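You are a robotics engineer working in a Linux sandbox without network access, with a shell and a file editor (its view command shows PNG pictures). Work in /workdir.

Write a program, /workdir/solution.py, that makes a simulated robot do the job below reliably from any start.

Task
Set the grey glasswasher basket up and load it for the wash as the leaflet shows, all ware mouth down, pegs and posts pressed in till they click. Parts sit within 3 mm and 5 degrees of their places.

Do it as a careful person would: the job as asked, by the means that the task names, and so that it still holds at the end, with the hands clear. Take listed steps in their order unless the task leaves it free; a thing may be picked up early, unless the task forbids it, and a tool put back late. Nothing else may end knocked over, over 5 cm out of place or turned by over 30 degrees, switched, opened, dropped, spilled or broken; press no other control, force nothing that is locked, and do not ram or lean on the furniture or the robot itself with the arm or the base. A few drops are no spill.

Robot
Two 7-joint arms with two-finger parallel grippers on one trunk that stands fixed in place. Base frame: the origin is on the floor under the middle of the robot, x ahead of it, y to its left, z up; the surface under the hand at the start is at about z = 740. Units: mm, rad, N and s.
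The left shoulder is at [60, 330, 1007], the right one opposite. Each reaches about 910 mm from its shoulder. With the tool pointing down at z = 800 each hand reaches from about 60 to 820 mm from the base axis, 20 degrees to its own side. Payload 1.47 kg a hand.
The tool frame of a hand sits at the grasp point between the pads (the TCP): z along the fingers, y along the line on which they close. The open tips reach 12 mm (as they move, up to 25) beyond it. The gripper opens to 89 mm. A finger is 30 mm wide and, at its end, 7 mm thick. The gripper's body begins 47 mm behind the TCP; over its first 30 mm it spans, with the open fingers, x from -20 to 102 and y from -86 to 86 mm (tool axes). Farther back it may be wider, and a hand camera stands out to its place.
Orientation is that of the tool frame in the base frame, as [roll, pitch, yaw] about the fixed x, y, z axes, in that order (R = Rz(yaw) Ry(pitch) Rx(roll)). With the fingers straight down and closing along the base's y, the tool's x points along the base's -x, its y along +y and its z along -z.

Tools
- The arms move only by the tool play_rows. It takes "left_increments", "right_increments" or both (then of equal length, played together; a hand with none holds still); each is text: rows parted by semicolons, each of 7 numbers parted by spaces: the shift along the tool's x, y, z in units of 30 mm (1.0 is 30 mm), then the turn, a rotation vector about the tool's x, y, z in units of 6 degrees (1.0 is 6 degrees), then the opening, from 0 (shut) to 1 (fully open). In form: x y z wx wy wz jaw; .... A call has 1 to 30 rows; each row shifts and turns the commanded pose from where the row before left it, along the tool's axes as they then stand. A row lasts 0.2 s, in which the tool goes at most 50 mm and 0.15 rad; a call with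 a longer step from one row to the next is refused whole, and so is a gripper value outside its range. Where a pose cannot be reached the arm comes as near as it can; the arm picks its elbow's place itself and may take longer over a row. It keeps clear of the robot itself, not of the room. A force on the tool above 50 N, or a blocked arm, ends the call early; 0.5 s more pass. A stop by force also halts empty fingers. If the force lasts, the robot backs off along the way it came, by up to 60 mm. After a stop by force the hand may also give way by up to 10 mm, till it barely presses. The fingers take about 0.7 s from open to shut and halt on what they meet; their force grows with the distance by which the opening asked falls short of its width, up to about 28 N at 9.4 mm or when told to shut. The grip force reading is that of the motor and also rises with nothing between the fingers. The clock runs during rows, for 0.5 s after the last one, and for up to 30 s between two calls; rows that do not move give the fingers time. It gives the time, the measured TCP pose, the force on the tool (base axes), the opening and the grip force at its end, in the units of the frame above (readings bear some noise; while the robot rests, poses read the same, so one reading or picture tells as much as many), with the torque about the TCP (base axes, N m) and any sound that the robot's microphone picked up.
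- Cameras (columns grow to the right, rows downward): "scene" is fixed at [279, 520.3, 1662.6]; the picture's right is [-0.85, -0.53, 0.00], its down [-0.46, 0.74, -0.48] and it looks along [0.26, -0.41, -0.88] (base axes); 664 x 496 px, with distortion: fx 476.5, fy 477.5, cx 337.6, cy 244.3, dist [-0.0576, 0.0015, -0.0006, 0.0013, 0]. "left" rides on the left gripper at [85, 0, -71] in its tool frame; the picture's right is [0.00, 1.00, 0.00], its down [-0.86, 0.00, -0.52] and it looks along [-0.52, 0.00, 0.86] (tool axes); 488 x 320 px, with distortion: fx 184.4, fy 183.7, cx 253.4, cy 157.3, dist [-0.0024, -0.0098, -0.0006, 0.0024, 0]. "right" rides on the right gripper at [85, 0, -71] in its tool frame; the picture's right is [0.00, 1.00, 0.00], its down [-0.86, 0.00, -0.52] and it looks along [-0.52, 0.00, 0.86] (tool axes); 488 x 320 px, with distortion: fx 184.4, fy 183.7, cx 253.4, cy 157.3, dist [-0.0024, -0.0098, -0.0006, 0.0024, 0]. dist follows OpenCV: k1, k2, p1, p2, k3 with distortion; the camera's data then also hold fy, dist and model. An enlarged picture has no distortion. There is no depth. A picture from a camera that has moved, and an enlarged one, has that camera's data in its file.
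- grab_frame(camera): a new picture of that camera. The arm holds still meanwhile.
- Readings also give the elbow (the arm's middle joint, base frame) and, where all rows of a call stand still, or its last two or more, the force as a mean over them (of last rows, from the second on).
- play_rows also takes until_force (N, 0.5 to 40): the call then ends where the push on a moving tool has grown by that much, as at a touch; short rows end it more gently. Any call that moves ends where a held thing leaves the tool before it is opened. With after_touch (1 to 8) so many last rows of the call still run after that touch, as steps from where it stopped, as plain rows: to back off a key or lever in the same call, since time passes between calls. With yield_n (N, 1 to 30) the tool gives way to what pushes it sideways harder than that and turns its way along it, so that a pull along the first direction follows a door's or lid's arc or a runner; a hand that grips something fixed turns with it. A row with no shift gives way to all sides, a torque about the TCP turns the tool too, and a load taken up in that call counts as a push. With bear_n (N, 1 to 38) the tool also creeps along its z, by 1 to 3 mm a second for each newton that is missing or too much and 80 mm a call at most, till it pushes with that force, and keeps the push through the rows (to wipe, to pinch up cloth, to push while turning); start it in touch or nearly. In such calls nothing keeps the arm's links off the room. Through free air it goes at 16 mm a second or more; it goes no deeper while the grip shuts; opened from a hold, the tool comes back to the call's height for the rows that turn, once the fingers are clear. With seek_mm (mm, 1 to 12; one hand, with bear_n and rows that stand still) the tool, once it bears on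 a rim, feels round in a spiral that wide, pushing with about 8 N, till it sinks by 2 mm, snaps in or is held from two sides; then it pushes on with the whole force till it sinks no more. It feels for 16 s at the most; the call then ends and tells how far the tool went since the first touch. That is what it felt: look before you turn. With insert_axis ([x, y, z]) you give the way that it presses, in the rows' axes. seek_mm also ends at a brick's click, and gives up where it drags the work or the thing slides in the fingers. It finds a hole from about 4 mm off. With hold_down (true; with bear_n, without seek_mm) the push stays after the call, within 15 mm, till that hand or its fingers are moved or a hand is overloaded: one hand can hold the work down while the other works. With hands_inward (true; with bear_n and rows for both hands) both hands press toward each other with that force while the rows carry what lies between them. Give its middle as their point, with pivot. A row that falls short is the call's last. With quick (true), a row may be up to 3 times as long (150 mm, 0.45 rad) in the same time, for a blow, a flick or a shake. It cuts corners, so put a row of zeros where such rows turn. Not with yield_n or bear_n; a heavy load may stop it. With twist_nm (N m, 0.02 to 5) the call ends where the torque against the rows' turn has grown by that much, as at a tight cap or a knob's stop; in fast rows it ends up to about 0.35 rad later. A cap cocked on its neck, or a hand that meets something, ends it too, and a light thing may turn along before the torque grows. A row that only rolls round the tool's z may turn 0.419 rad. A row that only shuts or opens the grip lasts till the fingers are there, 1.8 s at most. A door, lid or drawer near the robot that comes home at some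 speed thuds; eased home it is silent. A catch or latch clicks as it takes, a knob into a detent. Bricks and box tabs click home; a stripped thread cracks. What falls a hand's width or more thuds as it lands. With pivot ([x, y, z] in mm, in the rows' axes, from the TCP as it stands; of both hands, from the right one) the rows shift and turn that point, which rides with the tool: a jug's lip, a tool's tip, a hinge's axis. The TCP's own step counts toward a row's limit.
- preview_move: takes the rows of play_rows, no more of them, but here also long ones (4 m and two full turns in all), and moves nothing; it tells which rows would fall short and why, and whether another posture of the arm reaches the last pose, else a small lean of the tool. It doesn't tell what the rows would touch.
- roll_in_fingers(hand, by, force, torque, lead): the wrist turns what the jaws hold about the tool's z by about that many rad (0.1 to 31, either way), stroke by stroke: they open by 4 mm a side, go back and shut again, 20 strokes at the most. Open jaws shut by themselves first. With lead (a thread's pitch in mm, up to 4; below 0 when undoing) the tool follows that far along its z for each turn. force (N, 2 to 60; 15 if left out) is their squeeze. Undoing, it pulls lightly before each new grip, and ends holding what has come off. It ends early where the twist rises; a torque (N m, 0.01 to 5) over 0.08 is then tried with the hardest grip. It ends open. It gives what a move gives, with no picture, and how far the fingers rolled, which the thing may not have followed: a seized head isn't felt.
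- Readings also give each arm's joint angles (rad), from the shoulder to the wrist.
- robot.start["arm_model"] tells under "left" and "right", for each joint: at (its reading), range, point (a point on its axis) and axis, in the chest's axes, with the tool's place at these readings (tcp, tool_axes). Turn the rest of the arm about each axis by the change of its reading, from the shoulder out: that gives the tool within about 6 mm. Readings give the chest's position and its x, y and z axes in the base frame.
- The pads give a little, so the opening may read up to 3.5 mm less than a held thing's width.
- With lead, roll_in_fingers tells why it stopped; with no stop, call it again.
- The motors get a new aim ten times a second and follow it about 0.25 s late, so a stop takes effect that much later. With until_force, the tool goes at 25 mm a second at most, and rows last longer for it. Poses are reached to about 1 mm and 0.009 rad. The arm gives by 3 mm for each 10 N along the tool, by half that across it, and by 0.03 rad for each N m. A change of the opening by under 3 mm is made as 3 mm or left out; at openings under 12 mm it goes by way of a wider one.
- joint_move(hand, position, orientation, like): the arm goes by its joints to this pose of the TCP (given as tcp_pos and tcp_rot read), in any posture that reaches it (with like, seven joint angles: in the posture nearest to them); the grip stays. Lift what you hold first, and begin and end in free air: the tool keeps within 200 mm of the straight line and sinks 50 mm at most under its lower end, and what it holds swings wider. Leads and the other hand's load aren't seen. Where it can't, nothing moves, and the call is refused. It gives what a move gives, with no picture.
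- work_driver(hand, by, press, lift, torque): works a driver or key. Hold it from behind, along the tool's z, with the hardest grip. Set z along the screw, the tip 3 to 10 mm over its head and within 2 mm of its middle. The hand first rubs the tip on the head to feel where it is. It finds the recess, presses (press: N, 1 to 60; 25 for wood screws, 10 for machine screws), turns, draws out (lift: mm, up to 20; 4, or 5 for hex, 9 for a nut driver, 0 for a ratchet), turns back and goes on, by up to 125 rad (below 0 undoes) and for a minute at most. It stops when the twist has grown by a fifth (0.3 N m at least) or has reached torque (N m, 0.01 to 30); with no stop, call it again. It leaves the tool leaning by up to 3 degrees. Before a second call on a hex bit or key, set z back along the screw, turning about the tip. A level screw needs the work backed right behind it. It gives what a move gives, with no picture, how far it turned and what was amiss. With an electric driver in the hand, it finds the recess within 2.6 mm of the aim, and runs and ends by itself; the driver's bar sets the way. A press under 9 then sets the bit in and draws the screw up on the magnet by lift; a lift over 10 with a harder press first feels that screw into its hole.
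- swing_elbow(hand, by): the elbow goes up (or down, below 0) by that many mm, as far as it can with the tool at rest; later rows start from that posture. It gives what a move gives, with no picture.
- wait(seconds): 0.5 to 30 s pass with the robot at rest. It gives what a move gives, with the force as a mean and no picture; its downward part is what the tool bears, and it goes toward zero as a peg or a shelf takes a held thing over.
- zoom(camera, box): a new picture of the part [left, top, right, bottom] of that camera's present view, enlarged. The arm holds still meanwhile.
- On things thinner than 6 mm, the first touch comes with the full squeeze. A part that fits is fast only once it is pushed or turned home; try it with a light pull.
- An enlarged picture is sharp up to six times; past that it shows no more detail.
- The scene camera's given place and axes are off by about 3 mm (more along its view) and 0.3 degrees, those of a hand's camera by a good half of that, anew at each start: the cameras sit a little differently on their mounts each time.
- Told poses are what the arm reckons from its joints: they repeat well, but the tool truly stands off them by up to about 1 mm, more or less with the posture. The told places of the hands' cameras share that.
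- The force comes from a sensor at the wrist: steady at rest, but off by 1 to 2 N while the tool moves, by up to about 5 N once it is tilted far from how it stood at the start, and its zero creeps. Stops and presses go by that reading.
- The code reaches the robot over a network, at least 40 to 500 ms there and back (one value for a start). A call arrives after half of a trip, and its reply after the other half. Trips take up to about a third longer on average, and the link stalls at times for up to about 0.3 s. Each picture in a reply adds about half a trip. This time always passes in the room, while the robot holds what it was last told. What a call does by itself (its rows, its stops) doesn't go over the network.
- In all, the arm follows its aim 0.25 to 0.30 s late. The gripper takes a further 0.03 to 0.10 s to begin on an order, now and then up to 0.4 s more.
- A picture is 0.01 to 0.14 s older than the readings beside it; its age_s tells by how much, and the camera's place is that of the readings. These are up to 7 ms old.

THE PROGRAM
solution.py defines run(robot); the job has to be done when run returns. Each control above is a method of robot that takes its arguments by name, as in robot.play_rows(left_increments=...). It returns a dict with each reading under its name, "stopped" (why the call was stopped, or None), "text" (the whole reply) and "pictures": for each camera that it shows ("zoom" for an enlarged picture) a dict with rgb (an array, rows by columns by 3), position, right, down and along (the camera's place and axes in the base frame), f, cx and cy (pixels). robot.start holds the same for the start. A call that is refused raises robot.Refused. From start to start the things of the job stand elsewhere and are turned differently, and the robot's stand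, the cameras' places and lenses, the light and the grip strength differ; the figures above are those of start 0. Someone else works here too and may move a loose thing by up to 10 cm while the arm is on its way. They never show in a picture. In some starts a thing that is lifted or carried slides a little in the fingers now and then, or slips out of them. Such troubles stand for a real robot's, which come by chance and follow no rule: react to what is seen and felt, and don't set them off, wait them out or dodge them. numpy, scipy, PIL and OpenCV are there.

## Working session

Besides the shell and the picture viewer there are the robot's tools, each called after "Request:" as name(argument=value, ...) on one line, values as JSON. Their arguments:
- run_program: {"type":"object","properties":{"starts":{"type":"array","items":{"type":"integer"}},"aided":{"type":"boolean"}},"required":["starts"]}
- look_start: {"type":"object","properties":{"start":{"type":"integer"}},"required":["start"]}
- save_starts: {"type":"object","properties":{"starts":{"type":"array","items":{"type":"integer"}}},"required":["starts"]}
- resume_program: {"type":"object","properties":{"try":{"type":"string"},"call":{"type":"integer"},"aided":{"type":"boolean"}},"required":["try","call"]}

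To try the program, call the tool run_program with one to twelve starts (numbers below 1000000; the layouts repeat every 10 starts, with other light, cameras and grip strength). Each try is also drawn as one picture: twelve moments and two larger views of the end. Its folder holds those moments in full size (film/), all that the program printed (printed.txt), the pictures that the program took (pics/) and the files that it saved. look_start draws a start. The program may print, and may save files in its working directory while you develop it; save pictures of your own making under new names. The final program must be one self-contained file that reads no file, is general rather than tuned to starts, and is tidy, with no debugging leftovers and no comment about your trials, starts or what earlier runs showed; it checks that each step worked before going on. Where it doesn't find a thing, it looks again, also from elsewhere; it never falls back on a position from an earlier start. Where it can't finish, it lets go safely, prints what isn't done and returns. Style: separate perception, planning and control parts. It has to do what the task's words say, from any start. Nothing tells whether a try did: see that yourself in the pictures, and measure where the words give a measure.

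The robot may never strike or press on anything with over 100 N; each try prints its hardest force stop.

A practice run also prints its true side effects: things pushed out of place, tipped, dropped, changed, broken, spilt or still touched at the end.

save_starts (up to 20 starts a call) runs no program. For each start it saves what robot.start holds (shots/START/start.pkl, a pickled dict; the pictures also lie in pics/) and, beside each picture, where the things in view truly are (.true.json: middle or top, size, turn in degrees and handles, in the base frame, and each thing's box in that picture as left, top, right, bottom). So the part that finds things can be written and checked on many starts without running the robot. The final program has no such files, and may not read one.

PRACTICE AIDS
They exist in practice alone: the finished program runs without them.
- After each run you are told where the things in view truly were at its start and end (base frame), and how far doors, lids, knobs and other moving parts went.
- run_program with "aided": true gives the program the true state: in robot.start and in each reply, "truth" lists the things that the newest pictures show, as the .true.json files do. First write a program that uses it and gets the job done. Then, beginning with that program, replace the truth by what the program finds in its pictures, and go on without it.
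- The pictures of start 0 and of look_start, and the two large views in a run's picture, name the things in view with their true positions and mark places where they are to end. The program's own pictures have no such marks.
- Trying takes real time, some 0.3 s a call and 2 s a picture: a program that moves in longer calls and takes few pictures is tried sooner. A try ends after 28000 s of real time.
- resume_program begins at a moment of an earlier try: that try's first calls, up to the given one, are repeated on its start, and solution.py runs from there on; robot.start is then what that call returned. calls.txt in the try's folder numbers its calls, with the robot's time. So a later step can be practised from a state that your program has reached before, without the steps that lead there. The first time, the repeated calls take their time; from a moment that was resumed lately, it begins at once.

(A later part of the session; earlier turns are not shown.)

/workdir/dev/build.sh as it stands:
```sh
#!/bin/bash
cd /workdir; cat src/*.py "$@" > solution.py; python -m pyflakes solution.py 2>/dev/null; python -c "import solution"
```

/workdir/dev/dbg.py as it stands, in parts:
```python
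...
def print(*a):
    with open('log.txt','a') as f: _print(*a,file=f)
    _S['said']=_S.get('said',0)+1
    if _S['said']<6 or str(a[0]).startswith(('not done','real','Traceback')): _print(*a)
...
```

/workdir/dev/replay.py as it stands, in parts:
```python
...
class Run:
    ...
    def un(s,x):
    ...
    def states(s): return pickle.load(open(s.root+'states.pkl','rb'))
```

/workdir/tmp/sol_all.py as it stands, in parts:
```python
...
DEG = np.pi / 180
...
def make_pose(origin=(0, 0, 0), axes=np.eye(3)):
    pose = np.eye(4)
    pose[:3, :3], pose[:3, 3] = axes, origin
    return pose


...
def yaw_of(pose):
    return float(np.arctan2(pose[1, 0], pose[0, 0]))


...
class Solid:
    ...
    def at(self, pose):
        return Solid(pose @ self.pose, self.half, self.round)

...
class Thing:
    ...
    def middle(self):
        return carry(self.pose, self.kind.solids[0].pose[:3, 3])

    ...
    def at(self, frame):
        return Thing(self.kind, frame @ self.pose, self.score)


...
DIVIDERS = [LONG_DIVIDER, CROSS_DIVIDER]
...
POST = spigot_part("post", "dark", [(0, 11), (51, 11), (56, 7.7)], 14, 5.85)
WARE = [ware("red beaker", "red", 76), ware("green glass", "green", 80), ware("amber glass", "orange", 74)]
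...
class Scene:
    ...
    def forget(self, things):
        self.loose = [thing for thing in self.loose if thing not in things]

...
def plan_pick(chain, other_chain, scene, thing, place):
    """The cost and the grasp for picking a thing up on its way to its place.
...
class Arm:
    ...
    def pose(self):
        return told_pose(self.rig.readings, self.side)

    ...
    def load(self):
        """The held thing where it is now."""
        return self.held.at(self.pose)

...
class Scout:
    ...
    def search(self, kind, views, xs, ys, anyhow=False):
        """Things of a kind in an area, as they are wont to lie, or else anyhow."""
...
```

```bash
cd /workdir; for d in runs/0{19,2[0-5]}_start*; do [ -f $d/log.txt ] && grep -H "plan_pick.*divider" $d/log.txt | awk '{print}' | python3 -c "
import sys,re
out=[];name=None;L=list(sys.stdin)
for a,b in zip(L[::2],L[1::2]):
    name=a.split('/')[1]; c=[float(re.search(r'-> \[(\S+)',x).group(1)) for x in (a,b)]
    out.append('%.1f'%min(c))
print(name,' '.join(out))"; done | sort -t t -k3.2 | awk '{print substr($1,length($1),1), $0}' | sort | cut -c3- | head -70; sed -n 312,345p src/50_planning.py
```

```text
019_start40 0.3 0.3 0.2 0.2
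021_start50 0.3 0.3 0.2 0.2 0.2
022_start30 0.3 0.3 0.2 2.8 0.2 3.3
025_start40 0.3 0.3 0.2 0.2
019_start41 0.3 0.3 0.2 0.2
021_start51 0.3 0.3 0.2 0.2
022_start31 0.3 0.6 0.3 0.2 0.2
025_start41 0.3 0.3 0.2 0.2
019_start42 0.3 0.3 0.2 0.2
021_start52 0.3 0.3 0.3 0.3 0.2 0.2
022_start32 0.3 0.3 0.5 0.2 0.2
025_start42 0.3 0.3 0.2 0.2
019_start43 0.3 0.3 0.2 0.2
021_start53 0.3 0.3 0.2 0.2
022_start33 0.3 0.5 0.3 0.2 0.2 5.7
025_start43 0.3 0.3 0.2 0.2
019_start44 0.3 0.3 0.2 0.2
021_start54 0.3 0.3 0.2 0.2
022_start34 0.3 2.9 0.3 0.5 0.2 8.2
025_start44 0.3 0.3 0.2 0.2
019_start45 1.6 0.8 inf inf 3.6 3.5
021_start55 1.6 0.8 inf inf 3.7 3.5
022_start35 1.6 3.2 0.8 inf inf 3.6 inf inf inf 6.9 4.8 2.7
025_start45 1.7 0.8
019_start46 0.3 0.3 0.2 0.2
021_start56 0.3 0.3 0.2 0.6 0.2
022_start36 0.3 0.5 0.3 0.2 0.5 0.2 2.7
025_start46 0.3 0.3 0.2 0.2
019_start47 0.3 0.3 0.2 0.2
021_start57 0.3 0.3 0.2 0.2
022_start37 0.3 0.3 0.2 1.0 0.2 1.6
025_start47 0.3 0.3 0.2 0.2
019_start48 0.8 0.5 1.1 0.5
021_start58 0.8 0.5 1.1 1.1 1.2 0.4
022_start38 0.8 0.5 0.6 1.1 1.2 0.5 3.5
025_start48 0.5 0.5 1.1 0.5
019_start49 0.3 0.3 0.2 0.2
021_start59 0.3 0.3 0.2 0.2
022_start39 0.3 inf inf inf inf 0.5 inf inf inf inf inf inf inf inf inf inf inf inf inf inf inf inf inf inf inf inf inf inf inf inf inf inf inf inf inf inf inf inf inf inf inf inf inf inf inf inf inf inf
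025_start49 0.3 0.3 0.2 0.2
None 
        sink = kind.radius - 2 - leaning[:, 2].max()
        touching = leaning[np.abs(leaning[:, 2] + sink) < 0.8, 0]
        askew = np.sin(2 * angle_between(thing.axis, level[:3, 1])) ** 2
        for share, play in lattice((0.5, 0.25, 0.75), (10, 4)):
            tool = level @ make_pose((-touching.min() - share * np.ptp(touching), middle, sink), lean)
            grasps.append(Grasp(inverse(thing.pose) @ tool, width, askew + abs(2 * share - 1) + 2 / play, play, True))
    return grasps


def spins(kind, step=15):
    """The turns about its own z that leave a thing looking the same."""
    return np.arange(0, 360, 180 if kind.profile is None else step) * DEG


def nearest_twin(thing, pose):
    """Of the poses in which the thing looks the same, the one that is turned most like the given pose."""
    twins = [thing.pose @ make_pose(axes=turn(Z * spin)) for spin in spins(thing.kind)]
    twin = max(twins, key=lambda twin: np.trace(twin[:3, :3].T @ pose[:3, :3]))
    return twin if thing.kind.profile is None else twin @ make_pose(axes=turn(Z * swing_and_roll(twin, pose)[1]))


def grasp_cost(chain, tool, grasp, solids, way_in):
    """What it costs to bring the open hand in along the given way, and to close it."""
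    gap = least_gap(carry(tool, finger_points(round(grasp.opening))), solids, 4)
    for pose, opening in [(tool, grasp.width)] + [(shifted(tool, share * way_in), grasp.opening)
                                                  for share in (0, 0.2, 0.5, 1)]:
        if gap < 0.8:
            return np.inf
        gap = room(pose, opening, solids, gap, 1.5 if grasp.rough else 5)
    if gap < 0.8 or chain.slack(shifted(tool, way_in)) < -8:
        return np.inf
    return 1.5 * shortfall(gap, 4, 0.8) + reach_cost(chain, tool)
```

```bash
cd /workdir; ls shots | head -30; python3 - <<'EOF'
import json,glob
for s in range(10):
    f=glob.glob(f'shots/{s}/**/*scene*.true.json',recursive=True)
    if not f: print(s,'none'); continue
    d=json.load(open(f[0]))
    if s==0: print(json.dumps(d)[:900])
EOF
```

```text
0
1
2
3
4
5
6
7
8
9
0 none
1 none
2 none
5 none
6 none
7 none
8 none
9 none
```

```bash
cd /workdir; cat src/40_kinematics.py src/60_control.py
```

```text
# =============================================================================
# Planning: what the arms reach
# =============================================================================

class Chain:
    """The joints of one arm, from the model that the robot tells at the start."""

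    WRIST_BACK = 247.0     # from the TCP back to the level of the sixth joint
    WRIST_ASIDE = 76.0     # from the tool's axis to the sixth joint
    FOREARM = 270.0        # the straight part of it, back from the sixth joint
    LINK_RADIUS = 60.0
    LONGEST = 628.0        # from the shoulder to the sixth joint, a little short of stretched
    MOST_FOLDED = 2.85     # the elbow's angle
    JOINT_STIFFNESS = np.array([1500, 1500, 1000, 1000, 1000, 800, 800])    # N m to a rad
    TOOL_GIVE = np.array([0.15, 0.15, 0.3])                                 # mm to a N, along the tool's axes

    def __init__(self, start, side):
        model = start["arm_model"][side]
        chest = make_pose(start["chest position"], np.transpose(start["chest axes"]))
        self.zero = np.array(model["at"])
        self.low, self.high = np.transpose(model["range"])
        self.points = carry(chest, model["point"])
        self.axes = unit(np.array(model["axis"]) @ chest[:3, :3].T)
        self.tool = chest @ make_pose(model["tcp"], Rotation.from_matrix(np.transpose(model["tool_axes"])).as_matrix())
        self.shoulder = self.points[0]
        self.base_sense = np.sign(self.axes[0, 2])

    def frames(self, joints):
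        """The tool's pose, and for each joint a point on its axis and the axis."""
        pose, points, axes = np.eye(4), [], []
        for point, axis, angle in zip(self.points, self.axes, joints - self.zero):
            points.append(carry(pose, point))
            axes.append(pose[:3, :3] @ axis)
            spin = turn(axis * angle)
            pose = pose @ make_pose(point - spin @ point, spin)
        return pose @ self.tool, np.array(points), np.array(axes)

    def forward(self, joints):
        """The tool's pose and the Jacobian, whose shifts count in units of 300 mm."""
        pose, points, axes = self.frames(joints)
        return pose, np.vstack([np.cross(axes, pose[:3, 3] - points).T / 300, axes.T])

    def middle_lines(self, joints):
        """The ends of the straight pieces that lead from the shoulder to the wrist."""
        pose, points, axes = self.frames(joints)
        shoulder, elbow, wrist = points[[0, 3, 4]]
        bends = [shoulder, elbow, wrist + self.FOREARM * axes[4] * np.sign(axes[4] @ (elbow - wrist)), wrist,
                 pose[:3, 3] - self.WRIST_BACK * pose[:3, 2]]
        return list(zip(bends, bends[1:]))

    def link_solids(self, joints):
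        return [Solid.link(start, end, self.LINK_RADIUS) for start, end in self.middle_lines(joints)]

    def link_points(self, joints):
        return np.vstack([np.linspace(start, end, 9) for start, end in self.middle_lines(joints)])

    def approach(self, joints, goal, rounds, level_elbow=False):
        """Joint angles nearer to the goal, with no regard to the last joint's range."""
        for _ in range(rounds):
            pose, jacobian = self.forward(joints)
            error = np.r_[(goal[:3, 3] - pose[:3, 3]) / 300, rotvec_of(goal[:3, :3] @ pose[:3, :3].T)]
            if level_elbow:
                jacobian, error = np.vstack([jacobian, np.eye(7)[2]]), np.r_[error, -joints[2]]
            if np.abs(error).max() < 5e-4:
                return joints, True
            step = jacobian.T @ np.linalg.solve(jacobian @ jacobian.T + 2e-4 * np.eye(len(error)), error)
            joints = joints + step * min(1, 0.5 / np.abs(step).max())
            joints[:6] = np.clip(joints[:6], self.low[:6] + 0.03, self.high[:6] - 0.03)
        return joints, False

    def track(self, joints, poses):
        """The joint angles at each of the poses, as the arm goes from one to the next."""
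        for pose in poses:
            joints, _ = self.approach(joints, pose, 3)
            yield joints

    def posture(self, goal):
        """Elbow-up joint angles for a tool pose, or None if it is out of easy reach."""
        if self.slack(goal) < 0:
            return None
        wrist = goal[:3, 3] - self.WRIST_BACK * goal[:3, 2] - self.shoulder
        joints = np.array([self.base_sense * np.arctan2(wrist[1], wrist[0]), 0.3, 0, 1.6, 0, 1.2, 0])
        start = self.forward(joints)[0]
        for pose in blend(start, goal, 0.5, 300):
            joints, _ = self.approach(joints, pose, 2, True)
        joints, reached = self.approach(joints, goal, 15, True)
        joints[6] = (joints[6] + np.pi) % (2 * np.pi) - np.pi
        easy = abs(joints[6]) < self.high[6] - 0.35 and joints[5] > 0.2 and joints[3] < 2.65 and abs(joints[4]) < 2.2
        return joints if reached and easy else None

    def slack(self, tools):
        """Roughly by how much the arm could still stretch at these tool poses."""
        along = tools[..., :3, 2]
        way = self.shoulder - (tools[..., :3, 3] - self.WRIST_BACK * along)
        across = way - along * (way * along).sum(-1, keepdims=True)
        return self.LONGEST - np.linalg.norm(way - self.WRIST_ASIDE * unit(across), axis=-1)

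    def give(self, joints, force):
        """The shift and the turn by which the tool gives way to a force."""
        pose, jacobian = self.forward(joints)
        motion = jacobian @ (0.3 * force @ jacobian[:3] / self.JOINT_STIFFNESS)
        return 300 * motion[:3] + pose[:3, :3] @ (self.TOOL_GIVE * (force @ pose[:3, :3])), motion[3:]

    def winding(self, joints, start, goal):
        """The extra roll (none or a full turn) that keeps the last joint in range on the way."""
        *_, joints = self.track(joints, blend(start, goal, 0.3, 100))
        pose, jacobian = self.forward(joints)
        return -2 * np.pi * np.round(joints[6] / (2 * np.pi)) * np.sign(jacobian[3:, 6] @ pose[:3, 2])


def swing_and_roll(start, goal):
    """Split the turn between two poses into a swing of the tool's z and a roll about it."""
    swing = unit(np.cross(start[:3, 2], goal[:3, 2])) * angle_between(start[:3, 2], goal[:3, 2])
    rest = (turn(swing) @ start[:3, :3]).T @ goal[:3, :3]
    return swing, np.arctan2(rest[1, 0], rest[0, 0])


def blend(start, goal, angle_step, step, extra_roll=0.0, eased=False):
    """Poses from the start (left out) to the goal, no farther apart than the steps."""
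    swing, roll = swing_and_roll(start, goal)
    roll += extra_roll
    way = goal[:3, 3] - start[:3, 3]
    length = max(np.linalg.norm(way) / step, np.hypot(np.linalg.norm(swing), roll) / angle_step, 1e-3)
    strides = np.ones(int(np.ceil(length)))
    if eased and length > 1:
        strides = np.r_[0.35, 0.7, np.ones(int(np.ceil(max(length - 2.1, 0)))), 0.7, 0.35]
    return [make_pose(start[:3, 3] + share * way, turn(share * swing) @ start[:3, :3] @ turn(share * roll * Z))
            for share in np.cumsum(strides) / strides.sum()]


# =============================================================================
# Control: the arms
# =============================================================================

EMPTY_GRIP = 0.4
LIGHT_TOUCH = 0.8       # the least force that stands out in the readings of an arm at rest
LONGEST_LEAD = 34.0     # an arm whose aim is farther ahead of it counts as blocked


class Trouble(Exception):
    """A step did not work out; the job looks again and retries."""


class Blocked(Trouble):
    """An arm could not go where it was sent."""


class Lost(Trouble):
    """A thing is not to be found anywhere on the table."""


class Astray(Trouble):
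    """A thing is not where it was last known to be."""

    def __init__(self, message, thing):
        super().__init__(f"the {thing.kind.name} {message}")
        self.thing = thing


class Slipped(Astray):
    """A thing has left the fingers."""


def told_pose(readings, side):
    return make_pose(readings[f"{side}_tcp_pos"], Rotation.from_euler("xyz", readings[f"{side}_tcp_rot"]).as_matrix())


class Arm:
    """One arm with its gripper and camera."""

    def __init__(self, rig, side):
        self.rig, self.side = rig, side
        self.chain = Chain(rig.robot.start, side)
        self.rest = make_pose(REST * (1, np.sign(self.chain.shoulder[1]), 1), pointing_down(0))
        self.aim = self.pose            # the commanded pose, which rows add to
        self.jaw = FULL_OPENING         # the commanded opening
        self.held = None                # what it holds, in the tool frame; with no score if that is unsure
        self.gains = white_balance([rig.robot.start["pictures"][side]])
        self.mount_errors = []

    def reading(self, name):
        return np.array(self.rig.readings[f"{self.side}_{name}"], float)

    @property
    def pose(self):
        return told_pose(self.rig.readings, self.side)

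    @property
    def joints(self):
        return self.reading("joint angles")

    @property
    def parked(self):
        return pose_gap(self.pose, self.rest)[0] < 8

    @property
    def twisted(self):
        """Whether the upper arm has rolled so far that the shoulder may run out of range."""
        return abs(self.joints[2]) > 1.25

    @property
    def opening(self):
        return float(self.reading("gripper_width"))

    @property
    def mount_error(self):
        return np.median(self.mount_errors, 0) if self.mount_errors else np.zeros(3)

    @property
    def load(self):
        """The held thing where it is now."""
        return self.held.at(self.pose)

    @property
    def grasp(self):
        return Grasp(inverse(self.held.pose), self.opening + 1.5, 0.0, rough=not self.held.score)

    @property
    def solids(self):
        return self.chain.link_solids(self.joints) + hand_solids(self.pose, self.opening)

    def solids_at(self, tool):
        """Links and hand as they would stand at a tool pose near the present one."""
        joints, _ = self.chain.approach(self.joints, tool, 6)
        return self.chain.link_solids(joints) + hand_solids(tool, self.opening)

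    def rows(self, poses):
        """The rows from the commanded pose through the poses, as the argument of a call."""
        rows = []
        for last, pose in zip([self.aim] + poses, poses):
            step = inverse(last) @ pose
            numbers = [*step[:3, 3] / 30, *rotvec_of(step[:3, :3]) / (6 * DEG), self.jaw / FULL_OPENING]
            rows.append(" ".join(f"{number:.5f}" for number in numbers))
        return {f"{self.side}_increments": ";".join(rows)}

    def would_meet_itself(self, poses):
        """Whether the robot, by its own reckoning, would be in its own way."""
        sampled = poses[::-int(np.ceil(len(poses) / 30))][::-1]
        return "would meet" in self.rig.call("preview_move", **self.rows(sampled))["text"]

    def play(self, poses, **options):
        """Run through the poses, one to a row; tells whether the way was gone to its end."""
        for first in range(0, len(poses), 30):
            batch = poses[first:first + 30]
            stopped = self.rig.call("play_rows", **self.rows(batch), **options)["stopped"]
            self.aim = batch[-1]
            if stopped:
                self.aim = self.pose
            self.check_grip(stopped or "")
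            if stopped:
                return False
        return True

    def check_grip(self, stopped=""):
        if self.held and (self.opening < EMPTY_GRIP or "left the tool" in stopped):
            load, self.held = self.load, None
            raise Slipped("has slipped from the fingers", load)

    def follow(self, poses):
        """Go through poses in free air."""
        finished = self.play(poses)
        distance, angle = pose_gap(self.pose, poses[-1])
        if distance > 2 or angle > 0.02:
            self.aim = self.pose
        if not finished or distance > 8 or angle > 0.06:
            raise Blocked(f"the {self.side} hand did not get there")

    def move(self, goal, step=15.0):
        self.follow(blend(self.aim, goal, 0.08, step, eased=True))

    def settle(self, goal):
        """Go to a pose, and take up what the arm stops short by."""
        self.move(goal)
        for _ in range(2):
            pose = self.pose
            distance, angle = pose_gap(pose, goal)
            if distance < 0.6 and angle < 0.006:
                return
            self.play([make_pose(self.aim[:3, 3] + 0.7 * (goal - pose)[:3, 3],
                                 turn(0.7 * rotvec_of(goal[:3, :3] @ pose[:3, :3].T)) @ self.aim[:3, :3])])

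    def feel(self, way, force, step=2.0):
        """Creep along a way till the push has grown by so much, twice at one spot; tells how far the tool got."""
        start, origin, gone = self.aim, self.pose[:3, 3], -np.inf
        for _ in range(4):
            finished = self.play(blend(self.aim, shifted(start, way), 1, step), until_force=force)
            before, gone = gone, float((self.pose[:3, 3] - origin) @ unit(way))
            if not finished:
                self.aim = shifted(start, (self.pose - start)[:3, 3] @ unit(way) * unit(way))
            if finished or gone < before + 2 or gone > np.linalg.norm(way) - 2:
                break
        return gone

    def ease_down(self, depth):
        """Go down in short steps, and give way to the side wherever a chamfer pushes, however lightly."""
        zero, bottom = self.reading("force"), self.pose[2, 3] - depth
        for _ in range(int(depth / 1.5) + 9):
            push = self.reading("force") - zero
            if push[2] < LIGHT_TOUCH and self.pose[2, 3] < bottom:
                break
            self.play([shifted(self.aim, -1.5 * Z if push[2] < LIGHT_TOUCH else 0.7 * unit(push * (1, 1, 0)))])

    def press(self, depth, most):
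        """Push straight down, harder step by step, till something clicks or has sunk by the depth.

        The aim leads the tool by what the arm gives, so the push has no sideways
        part that would drag the basket. Returns how far the tool sank.
        """
        clicks, zero, top = self.rig.clicks, self.reading("force"), self.pose[2, 3]
        start, full = self.aim, 0
        for _ in range(12):
            force = self.reading("force") - zero
            full += force[2] > most - 2.5
            if self.rig.clicks > clicks or top - self.pose[2, 3] > depth or full >= 2:
                break
            shift, spin = self.chain.give(self.joints, force - Z * min(force[2] + 12, most + 1))
            share = np.clip((LONGEST_LEAD - pose_gap(self.aim, self.pose)[0]) / np.linalg.norm(shift), 0, 1)
            full += share < 0.1
            goal = make_pose(self.aim[:3, 3] + share * shift, turn(share * spin) @ self.aim[:3, :3])
            if not self.play(blend(self.aim, goal, 1, 3) + [goal]):
                break
        sunk = top - self.pose[2, 3]
        self.play(blend(self.aim, shifted(start, -Z * (sunk - 0.5)), 1, 8))
        return sunk

    def set_jaw(self, opening):
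        opening = float(np.clip(opening, 0, FULL_OPENING))
        if abs(opening - self.jaw) > 0.5:
            self.jaw = opening
            self.play([self.aim])

    def change_posture(self, goal):
        """Go by the joints to a pose in free air, into the elbow-up posture."""
        self.rig.call("joint_move", hand=self.side, position=goal[:3, 3].tolist(),
                      orientation=Rotation.from_matrix(goal[:3, :3]).as_euler("xyz").tolist(),
                      like=self.chain.posture(goal).tolist())
        self.aim = self.pose

    def look(self, points=None, margin=10.0):
        """A view from the hand's camera: enlarged on the points, or else whole."""
        if points is None:
            picture = self.rig.call("grab_frame", camera=self.side)["pictures"][self.side]
        else:
            picture = self.rig.call("zoom", camera=self.side, box=self.frame_on(points, margin))["pictures"]["zoom"]
        blockers = hand_solids(self.pose, self.opening)[:-1] + self.rig.other(self).solids
        return View(picture, self.gains, self.mount_error, blockers)

    def frame_on(self, points, margin):
        """The box in the hand camera's picture that holds the points."""
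        start = self.rig.robot.start
        view = View(start["pictures"][self.side], mount_error=self.mount_error)
        points = carry(told_pose(start, self.side) @ inverse(self.pose), np.atleast_2d(points))
        pixels, pad = view.project(points), (margin / view.pixel_size(points))[:, None]
        low, high = np.clip((pixels - pad).min(0), 0, view.size), np.clip((pixels + pad).max(0), 0, view.size)
        size = view.size * np.clip(((high - low) / view.size).max(), 1 / 6, 0.98)
        corner = np.clip((low + high - size) / 2, 0, view.size - size)
        return [round(float(value), 1) for value in (*corner, *(corner + size))]

    def calibrate(self):
        """Measure the camera's place once more against the open fingers."""
        if len(self.mount_errors) < 5 and self.opening > FULL_OPENING - 0.5:
            error = measure_mount(self.look(carry(self.pose, lattice((-16, 16), (-55, 55), (-10, 12))), 4), self.pose)
            if error is not None:
                self.mount_errors.append(self.mount_error + error)


class Rig:
    """The robot: its two arms and its newest readings."""

    def __init__(self, robot):
        self.robot = robot
        self.readings = dict(robot.start)
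        self.clicks = 0
        self.left, self.right = Arm(self, "left"), Arm(self, "right")
        self.arms = (self.right, self.left)

    def call(self, control, **arguments):
        try:
            reply = getattr(self.robot, control)(**arguments)
        except self.robot.Refused as refusal:
            for arm in self.arms:
                arm.aim = arm.pose
            raise Blocked(f"{control} was refused: {refusal}") from refusal
        self.readings.update(reply)
        heard = reply["text"].partition("heard:")[2]
        self.clicks += "snap" in heard or "click" in heard
        return reply

    def other(self, arm):
        return self.right if arm is self.left else self.left
```

```bash
cd /workdir/dev; cat > e10.py <<'EOF'
from replay import *
for s in range(50,60):
    r=Run('021_start%d'%s); st=r.states(); k=min(st); sc=r.un(st[k][0])
    d=[t for t in sc.loose if t.kind in DIVIDERS and t.score>0.6]
    w=np.array([t.middle for t in sc.loose if t.kind in WARE and t.score>0.6])
    p=np.array([t.middle for t in sc.loose if t.kind is POST and t.score>0.85])
    print(s,'sh',r.chains['right'].shoulder.round(0),'basket',sc.basket.pose[:3,3].round(0),'%.0f'%(yaw_of(sc.basket.pose)/DEG),'div x %.0f-%.0f y %.0f'%(min(t.middle[0] for t in d),max(t.middle[0] for t in d),np.mean([t.middle[1] for t in d])),'ware',w.min(0)[:2].round(0),w.max(0)[:2].round(0),'posts',p[:,:2].round(0).tolist())
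EOF
PYTHONPATH=.:$PYTHONPATH python e10.py | cut -c1-260
```

```text
50 sh [  60. -330. 1007.] basket [555. 101. 790.] -0 div x 568-717 y -171 ware [466. 302.] [668. 468.] posts [[462.0, -141.0], [375.0, -14.0]]
51 sh [  60. -330. 1007.] basket [555.   0. 789.] -0 div x 536-688 y -280 ware [435. 190.] [634. 352.] posts [[381.0, -61.0], [759.0, -329.0], [456.0, -210.0]]
52 sh [  60. -330. 1007.] basket [554. -49. 790.] 0 div x 535-684 y -331 ware [423. 139.] [620. 301.] posts [[781.0, -386.0], [448.0, -300.0]]
53 sh [  60. -330. 1007.] basket [605.   1. 790.] -0 div x 586-687 y -281 ware [476. 201.] [678. 369.] posts [[494.0, -455.0], [811.0, -326.0]]
54 sh [  60. -330. 1007.] basket [604.  -0. 789.] 0 div x 580-681 y -271 ware [475. 190.] [682. 363.] posts [[625.0, -432.0], [449.0, -346.0]]
55 sh [  60. -330. 1007.] basket [655. 151. 790.] -0 div x 637-786 y -178 ware [546. 339.] [744. 501.] posts [[880.0, -95.0], [460.0, -78.0], [536.0, -35.0], [489.0, 148.0]]Traceback (most recent call last):
  File "/workdir/dev/e10.py", line 7, in <module>
    print(s,'sh',r.chains['right'].shoulder.round(0),'basket',sc.basket.pose[:3,3].round(0),'%.0f'%(yaw_of(sc.basket.pose)/DEG),'div x %.0f-%.0f y %.0f'%(min(t.middle[0] for t in d),max(t.middle[0] for t in d),np.mean([t.middle[1] for t in d])),'ware',w.min(0)[:2].round(0),w.max(0)[:2].round(0),'posts',p[:,:2].round(0).tolist())
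                                                                                                                                                                                                                                                                                                                ~^^^^^^
IndexError: too many indices for array: array is 1-dimensional, but 2 were indexed
```

```bash
cd /workdir/dev; sed -i 's/range(50,60)/range(56,60)/; s/p=np.array(\[t.middle for t in sc.loose if t.kind is POST and t.score>0.85\])/p=np.array([t.middle for t in sc.loose if t.kind is POST and t.score>0.75]).reshape(-1,3)/' e10.py; PYTHONPATH=.:$PYTHONPATH python e10.py | cut -c1-260; grep -n "plan_pick\|^[a-z]" ../runs/021_start55/log.txt | cut -c1-150
```

```text
56 sh [  60. -330. 1007.] basket [507.  50. 791.] -0 div x 487-636 y -232 ware [381. 240.] [582. 405.] posts [[330.0, -216.0]]
57 sh [  60. -330. 1007.] basket [605.   1. 790.] 0 div x 585-686 y -281 ware [467. 192.] [664. 354.] posts [[503.0, -348.0], [776.0, -93.0], [421.0, -170.0], [407.0, -333.0]]
58 sh [  60. -330. 1007.] basket [606. 151. 790.] 0 div x 587-738 y -132 ware [494. 359.] [696. 525.] posts [[535.0, -288.0], [429.0, -100.0], [429.0, 7.0], [775.0, 15.0], [645.0, -136.0], [696.0, -86.0]]
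59 sh [  60. -330. 1007.] basket [555.   1. 790.] 0 div x 563-711 y -280 ware [445. 191.] [652. 365.] posts [[510.0, -327.0], [395.0, -20.0]]
51:[   86 #45]  plan_pick r43 far long divider -> [3.13 <G p[70.3  0.   2.5] z[-0.41 -0.   -0.91] w3.0/19.0 c2.74>]  
52:[   86 #45]  plan_pick r44 far long divider -> [1.64 <G p[40.2 -0.   2.5] z[-0.41  0.   -0.91] w3.0/19.0 c1.07>]  (8s)
74:[  185 #87]  plan_pick r56 near long divider -> [0.75 <G p[-35.3   0.    4. ] z[ 0.21 -0.   -0.98] w3.0/19.0 c0.49>]  (3s)
75:[  185 #87]  plan_pick r57 near long divider -> [5.98 <G p[70.3  2.3 10.3] z[-0.41 -0.1  -0.91] w3.0/19.0 c4.93>]  (11s)
104:[  260 #129]  plan_pick r77 left cross divider -> [inf None]  
105:[  260 #129]  plan_pick r78 left cross divider -> [inf None]  
106:[  260 #129]  plan_pick r79 left cross divider -> [inf None]  
107:[  260 #129]  plan_pick r80 left cross divider -> [inf None]  (2s)
108:left cross divider: the cross divider lies where it can't be taken
111:[  270 #133]  plan_pick r82 left cross divider -> [3.69 <G p[-61.4  -1.3   9. ] z[ 0.21  0.05 -0.98] w3.0/19.0 c3.41>]  
112:[  270 #133]  plan_pick r83 left cross divider -> [inf None]  
139:[  407 #203]  plan_pick r99 right cross divider -> [3.46 <G p[-61.4   1.3   9. ] z[ 0.21 -0.05 -0.98] w3.0/19.0 c2.59>]  
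140:[  407 #203]  plan_pick r100 right cross divider -> [inf None]  
176:[  478 #247]  plan_pick r128 red peg -> [1.90 <G p[  3.3  18.6 -18. ] z[-0.17 -0.98  0.  ] w7.7/20.7 c0.30>]  
177:[  478 #247]  plan_pick r129 red peg -> [6.95 <G p[  3.3  18.6 -18. ] z[-0.17 -0.98  0.  ] w7.7/20.7 c0.30>]  (2s)
221:[  578 #300]  plan_pick r154 green peg -> [2.32 <G p[ -0.  -19.9 -18. ] z[0. 1. 0.] w7.7/20.7 c0.36>]  (10s)
222:[  578 #300]  plan_pick r155 green peg -> [6.99 <G p[ -0.  -20.2  -0.5] z[0. 1. 0.] w18.0/31.0 c0.36>]  (3s)
264:[  692 #353]  plan_pick r177 orange peg -> [1.92 <G p[-18.6   3.3 -18. ] z[ 0.98 -0.17  0.  ] w7.7/20.7 c0.30>]  (5s)
265:[  692 #353]  plan_pick r178 orange peg -> [6.66 <G p[-21.   -3.7 -18. ] z[0.98 0.17 0.  ] w7.7/13.7 c1.30>]  (16s)
300:[  789 #401]  plan_pick r195 near right post -> [2.66 <G p[ -0.  -24.5   5.4] z[ 0.    0.97 -0.26] w22.0/35.0 c0.66>]  (20s)
301:[  789 #401]  plan_pick r196 near right post -> [3.01 <G p[  3.8 -21.6  20.7] z[-0.17  0.95 -0.26] w22.0/35.0 c0.15>]  (42s)
302:[  789 #401]  plan_pick r197 near right post -> [1.91 <G p[ -3.5 -19.7   1.5] z[0.17 0.95 0.26] w22.0/35.0 c0.15>]  (7s)
303:[  789 #401]  plan_pick r198 near right post -> [1.77 <G p[ -3.5 -19.7   1.5] z[0.17 0.95 0.26] w22.0/35.0 c0.15>]  (5s)
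306:[  826 #406]  plan_pick r200 right red beaker -> [inf None]  (2s)
307:[  826 #406]  plan_pick r201 right red beaker -> [0.19 <G p[-6.3  1.1 73.9] z[ 0.2  -0.04 -0.98] w49.8/61.8 c0.10>]  (2s)
329:[  888 #440]  plan_pick r215 middle red beaker -> [inf None]  (2s)
330:[  888 #440]  plan_pick r216 middle red beaker -> [0.24 <G p[-0.   0.  74.8] z[ 0. -0. -1.] w49.8/61.8 c0.24>]  (2s)
358:[  952 #480]  plan_pick r236 left red beaker -> [inf None]  
359:[  952 #480]  plan_pick r237 left red beaker -> [0.05 <G p[ 0.   0.  74.8] z[ 0. -0. -1.] w49.8/61.8 c0.05>]  
381:[ 1012 #513]  plan_pick r251 right green glass -> [inf None]  (2s)
382:[ 1012 #513]  plan_pick r252 right green glass -> [0.01 <G p[-0.   0.  78.8] z[ 0. -0. -1.] w49.6/61.6 c0.00>]  (2s)
404:[ 1071 #546]  plan_pick r266 middle green glass -> [inf None]  (2s)
405:[ 1071 #546]  plan_pick r267 middle green glass -> [0.00 <G p[ 0.   0.  78.8] z[-0. -0. -1.] w49.6/61.6 c0.00>]  (2s)
415:middle green glass: the green glass has slipped from the fingers
423:[ 1109 #566]  plan_pick r276 middle green glass -> [inf None]  (2s)
424:[ 1109 #566]  plan_pick r277 middle green glass -> [0.17 <G p[ 0.   0.  78.8] z[-0. -0. -1.] w49.6/61.6 c0.02>]  (5s)
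449:[ 1180 #604]  plan_pick r293 left green glass -> [inf None]  (2s)
450:[ 1180 #604]  plan_pick r294 left green glass -> [0.09 <G p[ 0.   0.  78.8] z[-0. -0. -1.] w49.6/61.6 c0.04>]  (2s)
475:[ 1246 #642]  plan_pick r311 right amber glass -> [inf None]  (4s)
476:[ 1246 #642]  plan_pick r312 right amber glass -> [0.20 <G p[-6.3 -1.1 71.9] z[ 0.2   0.04 -0.98] w49.9/61.9 c0.13>]  (4s)
504:[ 1309 #680]   plan_pick r331 right amber glass -> [0.02 <G p[-0.   0.  72.7] z[ 0. -0. -1.] w49.9/61.9 c0.01>]  (4s)
505:[ 1309 #680]   plan_pick r332 right amber glass -> [0.01 <G p[ 0.   0.  72.7] z[-0. -0. -1.] w49.9/61.9 c0.00>]  (2s)
526:[ 1369 #714]  plan_pick r346 middle amber glass -> [3.60 <G p[ -3.  -17.   72.8] z[ 0.1   0.58 -0.81] w48.7/60.7 c2.75>]  (13s)
527:[ 1369 #714]  plan_pick r347 middle amber glass -> [0.00 <G p[-0.   0.  72.7] z[ 0. -0. -1.] w49.9/61.9 c0.00>]  (4s)
549:[ 1432 #747]  plan_pick r361 left amber glass -> [inf None]  (2s)
550:[ 1432 #747]  plan_pick r362 left amber glass -> [0.16 <G p[-0.   0.  72.7] z[ 0. -0. -1.] w49.9/61.9 c0.16>]  (4s)
575:[ 1494 #779]  plan_pick r379 far left post -> [4.11 <G p[ -7.5 -20.6   0.2] z[0.24 0.66 0.71] w22.0/35.0 c0.25>]  (5s)
576:[ 1494 #779]  plan_pick r380 far left post -> [inf None]  
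621:[ 1592 #833]  plan_pick r405 far right post -> [2.50 <G p[ -3.8 -21.6   4.7] z[ 0.17  0.95 -0.26] w22.0/35.0 c0.31>]  (26s)
622:[ 1592 #833]  plan_pick r406 far right post -> [3.48 <G p[ -7.4 -20.3  -0.5] z[0.34 0.94 0.  ] w22.0/35.0 c0.81>]  (26s)
662:[ 1723 #884]  plan_pick r428 near left post -> [1.65 <G p[  3.3 -18.7   7.5] z[-0.17  0.98  0.  ] w22.0/35.0 c0.00>]  (4s)
663:[ 1723 #884]  plan_pick r429 near left post -> [2.34 <G p[  3.3 -18.7  -0.5] z[-0.17  0.98  0.  ] w22.0/35.0 c0.31>]  (36s)
704:[ 1843 #939]  plan_pick r450 near right post -> [1.67 <G p[ -3.5 -19.7   1.5] z[0.17 0.95 0.26] w22.0/35.0 c0.00>]  (4s)
705:[ 1843 #939]  plan_pick r451 near right post -> [1.78 <G p[ -3.5 -19.7   1.5] z[0.17 0.95 0.26] w22.0/35.0 c0.15>]  (8s)
716:near right post: the post has slipped from the fingers
771:near right post: no post is to be found
796:near right post: no post is to be found
820:near right post: no post is to be found
837:near right post: no post is to be found
854:near right post: no post is to be found
871:near right post: no post is to be found
890:near right post: no post is to be found
908:near right post: no post is to be found
929:near right post: no post is to be found
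946:near right post: no post is to be found
971:real 3928 s, sim 3697 s, 14 lines
```

```bash
cd /workdir/dev; cat off.py | head -30; cat > e11.py <<'EOF'
from replay import *
import sys,time
def moved(sc,d):
    M=make_pose((*d,0))
    sc.basket=sc.basket.at(M); sc.holder=sc.holder and sc.holder.at(M); sc.fixtures=[f.at(M) for f in sc.fixtures]; sc.loose=[t.at(M) for t in sc.loose]
    return sc
s=int(sys.argv[1]); kinds={'d':DIVIDERS,'w':WARE}[sys.argv[2]]
r=Run('021_start%d'%s); st=r.states(); k=min(st); R,L=r.chains['right'],r.chains['left']
for bx,by in eval(sys.argv[3]):
    sc=r.un(st[k][0]); sc.loose=[t for t in sc.loose if t.score>0.85 or t.kind is not POST and t.score>0.55]
    moved(sc,np.array([bx,by])-sc.basket.pose[:2,3]); out=[]; t0=time.time()
    for p in sc.places:
        if p.kind in kinds:
            res=[]
            for t in sorted([t for t in sc.loose if t.kind is p.kind],key=lambda t:-t.score):
                c=[plan_pick(a,b,sc,t,p)[0] for a,b in((R,L),(L,R))]
                res.append('%.1f%s'%(min(c),'RL'[int(np.argmin(c))]))
                if np.isfinite(min(c)): sc.forget([t]); break
            out.append('/'.join(res))
        if p.kind is not POST: p.thing=Thing(p.kind,p.pose)
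    print(s,bx,by,' '.join(out),'%.0fs'%(time.time()-t0),flush=True)
EOF
../dev/build.sh; G="[(505,-100),(505,200),(655,-100),(655,-50),(655,50),(655,200),(705,0),(705,150)]"
(PYTHONPATH=.:$PYTHONPATH timeout 560 python e11.py 55 d "$G" > ../tmp/o1 2>&1 &  PYTHONPATH=.:$PYTHONPATH timeout 560 python e11.py 50 d "$G" > ../tmp/o2 2>&1; wait); cat ../tmp/o1 ../tmp/o2
```

```text
import sys,glob,json,time,pickle
src=''.join(open(f).read() for f in sorted(glob.glob('/workdir/src/*.py')))
open('/workdir/tmp/sol_all.py','w').write(src)
sys.path.insert(0,'/workdir/tmp')
from sol_all import *
import sol_all
np.set_printoptions(precision=2,suppress=True,linewidth=160)
def loadpic(f):
    d=json.load(open(f[:-4]+'.json')); d={k:(np.array(v,float) if isinstance(v,list) else v) for k,v in d.items()}
    d['rgb']=cv2.imread(f)[:,:,::-1].copy(); return d
def toolpose(pic):
    r,d,a=[np.array(pic[k]) for k in('right','down','along')]
    R=np.column_stack([-0.855*d-0.518*a,r,-0.518*d+0.855*a])
    return make_pose(pic['position']-R@np.array([85.5,0,-71.7]),R)
def mkview(f,gains=np.ones(3),err=np.zeros(3),w=88.9):
    p=loadpic(f); T=toolpose(p)
    return View(p,gains,err,[s.at(T) for s in finger_solids(w)+body_solids(w)])
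def overlay(view,things,s=1,gamma=1.0):
    im=(255*(np.clip(view.rgb[:,:,::-1],0,255)/255)**gamma).astype(np.uint8); im=cv2.resize(im,None,fx=s,fy=s,interpolation=cv2.INTER_CUBIC)
    for t in things:
        P,_=outline(view,t); P=P[view.sees(P)]
        for u,v in view.project(P):
            x,y=int(round((u+.5)*s-.5)),int(round((v+.5)*s-.5)); im[y:y+1,x:x+1]=(255,0,255) if t.kind.colour in('green','light') else (0,255,0)
    return im
def tile(ims,n,f='/workdir/tmp/a.png'):
    h=max(i.shape[0] for i in ims); w=max(i.shape[1] for i in ims)
    T=[np.pad(i,((0,h-i.shape[0]),(0,w-i.shape[1]),(0,0))) for i in ims]
    while len(T)%n: T.append(T[0]*0)
    cv2.imwrite(f,np.vstack([np.hstack(T[k:k+n]) for k in range(0,len(T),n)]))
def desc(t): return '%s %s ax %s yaw %.1f s=%.2f'%(t.kind.name,t.pose[:3,3].round(1),t.axis.round(2),np.degrees(yaw_of(t.pose)),t.score)
55 505 -100 0.3R  0.2R 0.2R 18s
55 505 200 0.3L  0.5R 0.2R 12s
55 655 -100 0.4R  5.9R 0.2R 7s
55 655 -50 0.5R  4.2R 0.2R 11s
55 655 50 1.3R  4.8R 0.2R 13s
55 655 200 0.9L  infR/infR infR/1.2R 9s
55 705 0 2.8R  infR/5.0R infR 9s
55 705 150 6.1L  infR/infR infR/6.3R 13s
Traceback (most recent call last):
  File "/workdir/dev/e11.py", line 1, in <module>
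    from replay import *
  File "/workdir/dev/replay.py", line 1, in <module>
    from off import *
  File "/workdir/dev/off.py", line 7, in <module>
    np.set_printoptions(precision=2,suppress=True,linewidth=160)
    ^^
NameError: name 'np' is not defined
```

```bash
cd /workdir/dev; python - <<'EOF'
s=open('off.py').read()
s=s.replace("open('/workdir/tmp/sol_all.py','w').write(src)","if open('/workdir/tmp/sol_all.py').read()!=src: open('/workdir/tmp/sol_all.py','w').write(src)")
open('off.py','w').write(s)
EOF
G="[(505,-100),(505,200),(605,-100),(655,-100),(655,-50),(655,0),(655,200),(705,100)]"
(PYTHONPATH=.:$PYTHONPATH timeout 560 python e11.py 58 w "$G" > ../tmp/o1 2>&1 &  PYTHONPATH=.:$PYTHONPATH timeout 560 python e11.py 50 d "$G" > ../tmp/o2 2>&1; wait); cat ../tmp/o1 ../tmp/o2
```

```text
58 505 -100 0.3R 0.0L 0.0L 0.0R 0.0R 0.0L 0.0R 0.0L 0.0L 72s
58 505 200 0.0L 0.0L 0.0L 0.0L 0.0L 0.0L 0.2L 0.0L 0.0L 108s
58 605 -100 1.4L 0.0R 0.7L 0.2L 0.2R 0.0L 0.0R 0.0L 0.0L 98s
58 655 -100 3.9L 0.2R 1.3L 0.2R 0.3L 0.2L 0.0R 0.0L 0.0L 111s
58 655 -50 2.2L 0.3R 0.7L 0.6L 0.3L 0.1L 0.1R 0.0L 0.0L 98s
50 505 -100 0.3R 0.3R 0.2R 0.2R 24s
50 505 200 0.3L 0.3R 0.5R 0.1L 20s
50 605 -100 0.3R 0.3R 2.2R 0.2R 20s
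50 655 -100 0.3R 0.3R infR/2.2R infR 21s
50 655 -50 0.5R 0.3R infR/2.2R infR 25s
50 655 0 0.6R 0.3R infR/2.5R infR 22s
50 655 200 0.8L 1.5R infR/infR infR/4.1R 16s
50 705 100 7.9R 3.0R infR/infR infR/infR 15s
```

```bash
cd /workdir; cat src/20_things.py; grep -n "def find_in_hand" -A32 src/30_perception.py
```

```text
# =============================================================================
# The things of the job and the gripper
# =============================================================================

@dataclass(eq=False)
class Kind:
    """The shape of a thing in its own frame, whose z points up once it is in place."""
    name: str
    colour: str
    solids: list
    pieces: list = field(default_factory=list)  # convex corner sets that make the silhouette
    marks: tuple = None                         # points on flat edges, and their outward directions
    profile: np.ndarray = None                  # z and radius of a round body, from the foot up
    stem: tuple = None                          # length and radius of the spigot under it
    slots: np.ndarray = None                    # points in the slots of a divider
    glint: float = 0.0                          # how wide a patch of mirrored light may hide its colour

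    @property
    def radius(self):
        return self.profile[:, 1].max()

    @property
    def height(self):
        return self.profile[-1, 0]

    def radius_at(self, z):
        return np.interp(z, *self.profile.T)


@dataclass(eq=False)
class Thing:
    kind: Kind
    pose: np.ndarray
    score: float = 0.0

    @property
    def axis(self):
        return self.pose[:3, 2]

    @property
    def upright(self):
        return self.axis[2] > 0.995

    @property
    def middle(self):
        return carry(self.pose, self.kind.solids[0].pose[:3, 3])

    @property
    def solids(self):
        return [solid.at(self.pose) for solid in self.kind.solids]

    @property
    def corners(self):
        return np.vstack([solid.corners() for solid in self.solids])

    def skin(self, spacing):
        return np.vstack([solid.skin(spacing) for solid in self.solids])

    def at(self, frame):
        return Thing(self.kind, frame @ self.pose, self.score)


def solids_of(things):
    return [solid for thing in things for solid in thing.solids]


def revolved(profile):
    return np.vstack([circle(radius, 40, z) for z, radius in profile])


def spigot_part(name, colour, profile, length, radius):
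    """A peg or post; its origin is the middle of the shoulder."""
    stem = [(-length, radius - 1.5), (1.5 - length, radius), (0, radius)]
    solids = [Solid.rod(0, 0, (0, profile[-1][0]), profile[0][1]), Solid.rod(0, 0, (-length, 0), radius)]
    return Kind(name, colour, solids, [revolved(profile), revolved(stem)],
                profile=np.array(profile, float), stem=(length, radius))


def ware(name, colour, height):
    """A tumbler, mouth down; its origin is the middle of the mouth."""
    profile = [(0, 29), (height - 5, 23.4), (height, 21.6)]
    levels = np.linspace(0, height, 4)
    solids = [Solid.rod(0, 0, levels[[k, k + 1]], np.interp(levels[k], *np.transpose(profile))) for k in (1, 0, 2)]
    return Kind(name, colour, solids, [revolved(profile)], profile=np.array(profile, float), glint=18.0)


def divider(name, colour, length, slot_x, slot_z):
    """A divider along its x; its origin is the middle of the upper edge."""
    plate = Solid.box((-length / 2, length / 2), (-1.5, 1.5), (-DIVIDER_HEIGHT, 0))
    slots = lattice((-slot_x, slot_x), [0], slot_z + np.array([-5, 0, 5]))
    return Kind(name, colour, [plate], [plate.corners()], slots=slots)


def ring_marks(x, y, z, radius, outward=1):
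    directions = circle(1, 32)
    return directions * radius + (x, y, z), directions * outward


def line_marks(start, end, outward, spacing=4.0):
    count = int(np.linalg.norm(np.subtract(end, start)) / spacing)
    return np.linspace(start, end, count), np.tile(np.array(outward, float), (count, 1))


def joined(marks):
    return tuple(np.vstack(column) for column in zip(*marks))


TABLE_GUESS = 740.0
SAFE_HEIGHT = 135.0     # over the table: clear of all that stands on it but the leaflet
CARRYING_HEIGHT = 104.0
TRAY_HEIGHT = 4.0
DIVIDER_HEIGHT = 46.0
BASKET_HEIGHT = 50.0
BASKET_DEPTH = 42.0
POST_SOCKETS = [(115.0, 121.0), (115.0, -121.0), (-115.0, 121.0), (-115.0, -121.0)]
PEG_SOCKETS = [(70.0, 123.6), (0.0, 123.6), (-70.0, 123.6)]


def basket_kind():
    """The basket; its origin is the middle of the rim, the peg sockets lie towards +y."""
    depth = (-BASKET_HEIGHT, 0)
    solids = [Solid.box((-110, 110), (-116, 116), (-BASKET_HEIGHT, -BASKET_DEPTH))]
    marks = []
    for side in (-1, 1):
        solids += [Solid.box((side * 105, side * 110), (-116, 116), depth),
                   Solid.box((-110, 110), (side * 111, side * 116), depth)]
        for offset, outward in ((0, -side), (5.1, side)):
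            x, y = side * (105 + offset), side * (111 + offset)
            marks += [line_marks((x, -102, 0), (x, 102, 0), outward * X),
                      line_marks((-96, y, 0), (96, y, 0), outward * Y)]
    for sockets, outer, bore, chamfer in ((POST_SOCKETS, 11.9, 6.2, 2.0), (PEG_SOCKETS, 8.3, 4.2, 1.5)):
        for x, y in sockets:
            solids.append(Solid.rod(x, y, depth, outer))
            marks += [ring_marks(x, y, 0, outer), ring_marks(x, y, -chamfer, bore, -1)]
    return Kind("basket", "light", solids, marks=joined(marks))


FLOOR_GIVE = 1.5        # fingertips may come this much nearer to a floor than to anything else
HOLDER_HEIGHT = 8.0
HOLDER_POST_CUPS = [(-57.3, y) for y in (-87.0, -29.0, 29.0, 87.0)]
HOLDER_PEG_CUPS = [(-115.5, y) for y in (-58.0, 0.0, 58.0)]


def holder_kind():
    """The board the parts come on; its origin lies on the plate under the nearest divider."""
    solids = [Solid.box((-145, 175), (-119, 119), (-HOLDER_HEIGHT, -FLOOR_GIVE))]
    solids += [Solid.box((x - 6, x + 6), (y - 8, y + 8), (0, 13)) for x in (0, 50, 100, 150) for y in (-79, 79)]
    marks = []
    for cups, outer, bore, top in ((HOLDER_POST_CUPS, 10.8, 6.8, 15.5), (HOLDER_PEG_CUPS, 7.9, 4.8, 12.5)):
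        for x, y in cups:
            solids.append(Solid.rod(x, y, (0, top), outer))
            marks += [ring_marks(x, y, top, outer), ring_marks(x, y, top - 1, bore, -1)]
    return Kind("holder", "light", solids, marks=joined(marks))


BASKET = basket_kind()
HOLDER = holder_kind()
LONG_DIVIDER = divider("long divider", "blue", 221, 37, -10)
CROSS_DIVIDER = divider("cross divider", "yellow", 209, 35, -36)
DIVIDERS = [LONG_DIVIDER, CROSS_DIVIDER]
PEGS = [spigot_part(f"{colour} peg", colour, [(0, 9), (17.5, 9), (22, 5.5)], 12, 3.85)
        for colour in ("red", "green", "orange")]
POST = spigot_part("post", "dark", [(0, 11), (51, 11), (56, 7.7)], 14, 5.85)
WARE = [ware("red beaker", "red", 76), ware("green glass", "green", 80), ware("amber glass", "orange", 74)]

LEAFLET_LEAN = 18 * DEG
CANISTER_HEIGHT = 108.0

PAD_HALF_WIDTH = 16.0
FULL_OPENING = 88.9
APPROACH = 55.0
REST = np.array([520.0, 470.0, 980.0])      # where the left hand waits; the right one waits opposite
CAMERA_PLACE = np.array([85.0, 0.0, -71.0])
CAMERA_AXIS = np.array([-0.518, 0.0, 0.855])


def tip_reach(opening):
    """How far the fingertips stand beyond the TCP; they swing on links 55 mm long."""
    return np.sqrt(55.0 ** 2 - (opening / 2 - 9) ** 2) - 29.9


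def finger_solids(opening):
    """Pad, rib and knuckle of both fingers, in the tool frame."""
    tip, face = tip_reach(opening), opening / 2
    sizes = ((PAD_HALF_WIDTH, 6.5, 42, 0), (8.5, 13, 42, 6), (14.5, 17, 54, 40))
    return [Solid.box((-half, half), (side * face, side * (face + thick)), (tip - back, tip - front))
            for half, thick, back, front in sizes for side in (-1, 1)]


def body_solids(opening):
    """Finger links, housing, camera and wrist, in the tool frame."""
    tip, face = tip_reach(opening), opening / 2
    links = [Solid.box((-14.5, 14.5), (side * (face + 8), side * (face + reach)), (tip - back, tip - front))
             for reach, back, front in ((30, 66, 48), (42, 100, 58)) for side in (-1, 1)]
    return links + [Solid.box((-32, 32), (-54, 54), (-150, -47)), Solid.box((-58, -30), (-22, 22), (-122, -82)),
                    Solid.box((30, 88), (-8, 8), (-130, -102)), Solid.box((-45, 45), (-45, 45), (-290, -150))]


CAMERA_SOLID = Solid.box((72, 109), (-16, 16), (-102, -65))


def hand_solids(tool, opening):
    """The whole hand at a tool pose; its camera comes last."""
    return [solid.at(tool) for solid in finger_solids(opening) + body_solids(opening) + [CAMERA_SOLID]]


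def open_fingers_kind():
    """The outline of the open fingers as their own camera sees it, laid into the planes of the pads."""
    edges = (((-10, 10.35), (12, 10.35), (0, 1)), ((-14.5, 6), (-14.5, -20), (-1, 0)),
             ((25.15, -4), (25.15, -15), (1, 0)), ((19.2, 5.4), (23.5, 0.4), (0.76, 0.65)))
    marks = [line_marks((*start, side * FULL_OPENING / 2), (*end, side * FULL_OPENING / 2), (*outward, 0), 0.7)
             for start, end, outward in edges for side in (-1, 1)]
    return Kind("fingers", "dark", [Solid.box((-1, 1), (-1, 1), (-1, 1))], marks=joined(marks))


OPEN_FINGERS = Thing(open_fingers_kind(), make_pose(axes=turn(X * np.pi / 2)))


348:def find_in_hand(guess, tool, views, blockers):
349-    """A held thing, which may have slid or swung between the pads; None if it can't be made out."""
350-    pads, frame = tool @ make_pose(Z * 12), tool[:3, :3]
351-    best = Thing(guess.kind, guess.pose, 0.0)
352-    if not guess.kind.stem:
353-        best = fit(guess, views, (0.7, 0.7, 1, 0.002, 0.002, 0.003), frame, blockers=blockers)
354-    to_beat = best.score + CLEARLY
355-    for swing, aside, along in itertools.product((0, -0.2, 0.2, -0.45, 0.45), (0, -8, 8), (0, 8, -8, 16)):
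356-        start = guess.at(pads @ make_pose((aside, 0, along), turn(Y * swing)) @ inverse(pads))
357-        seen = fit(start, views, (8, 1.5, 8, 0.05, 0.3, 0.05), frame, (5, 4, 3, 2, 1.2, 0.8), blockers)
358-        if seen.score > to_beat:
359-            best, to_beat = seen, seen.score
360-        if best.score > SURE:
361-            break
362-    best = refit_divider(best, views, blockers)
363-    return best if best.score > 0.5 else None
364-
365-
366-# --- Finding things without a guess ------------------------------------------
367-
368-def match_marks(kind, views, xs, ys, heights, yaws, step=2.0):
369-    """Search level planes for the light rims of the basket or the holder."""
370-    points, outward = kind.marks
371-    half = int(np.abs(points[:, :2]).max() * 1.5 / step) + 2
372-    xs, ys = (np.arange(low - half * step, high + half * step, step) for low, high in (xs, ys))
373-    best = (-np.inf, None)
374-    for z in heights:
375-        total, count = np.zeros((len(xs), len(ys)), np.float32), 1e-3
376-        for view in views:
377-            flat, seen = view.from_above(view.light, xs, ys, z + points[:, 2].max())
378-            ridges = cv2.morphologyEx(flat, cv2.MORPH_TOPHAT, np.ones((5, 5), np.uint8))
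379-            total, count = total + np.minimum(ridges, 0.4) * seen, count + seen
380-        ridges = (total / count).astype(np.float32)
```

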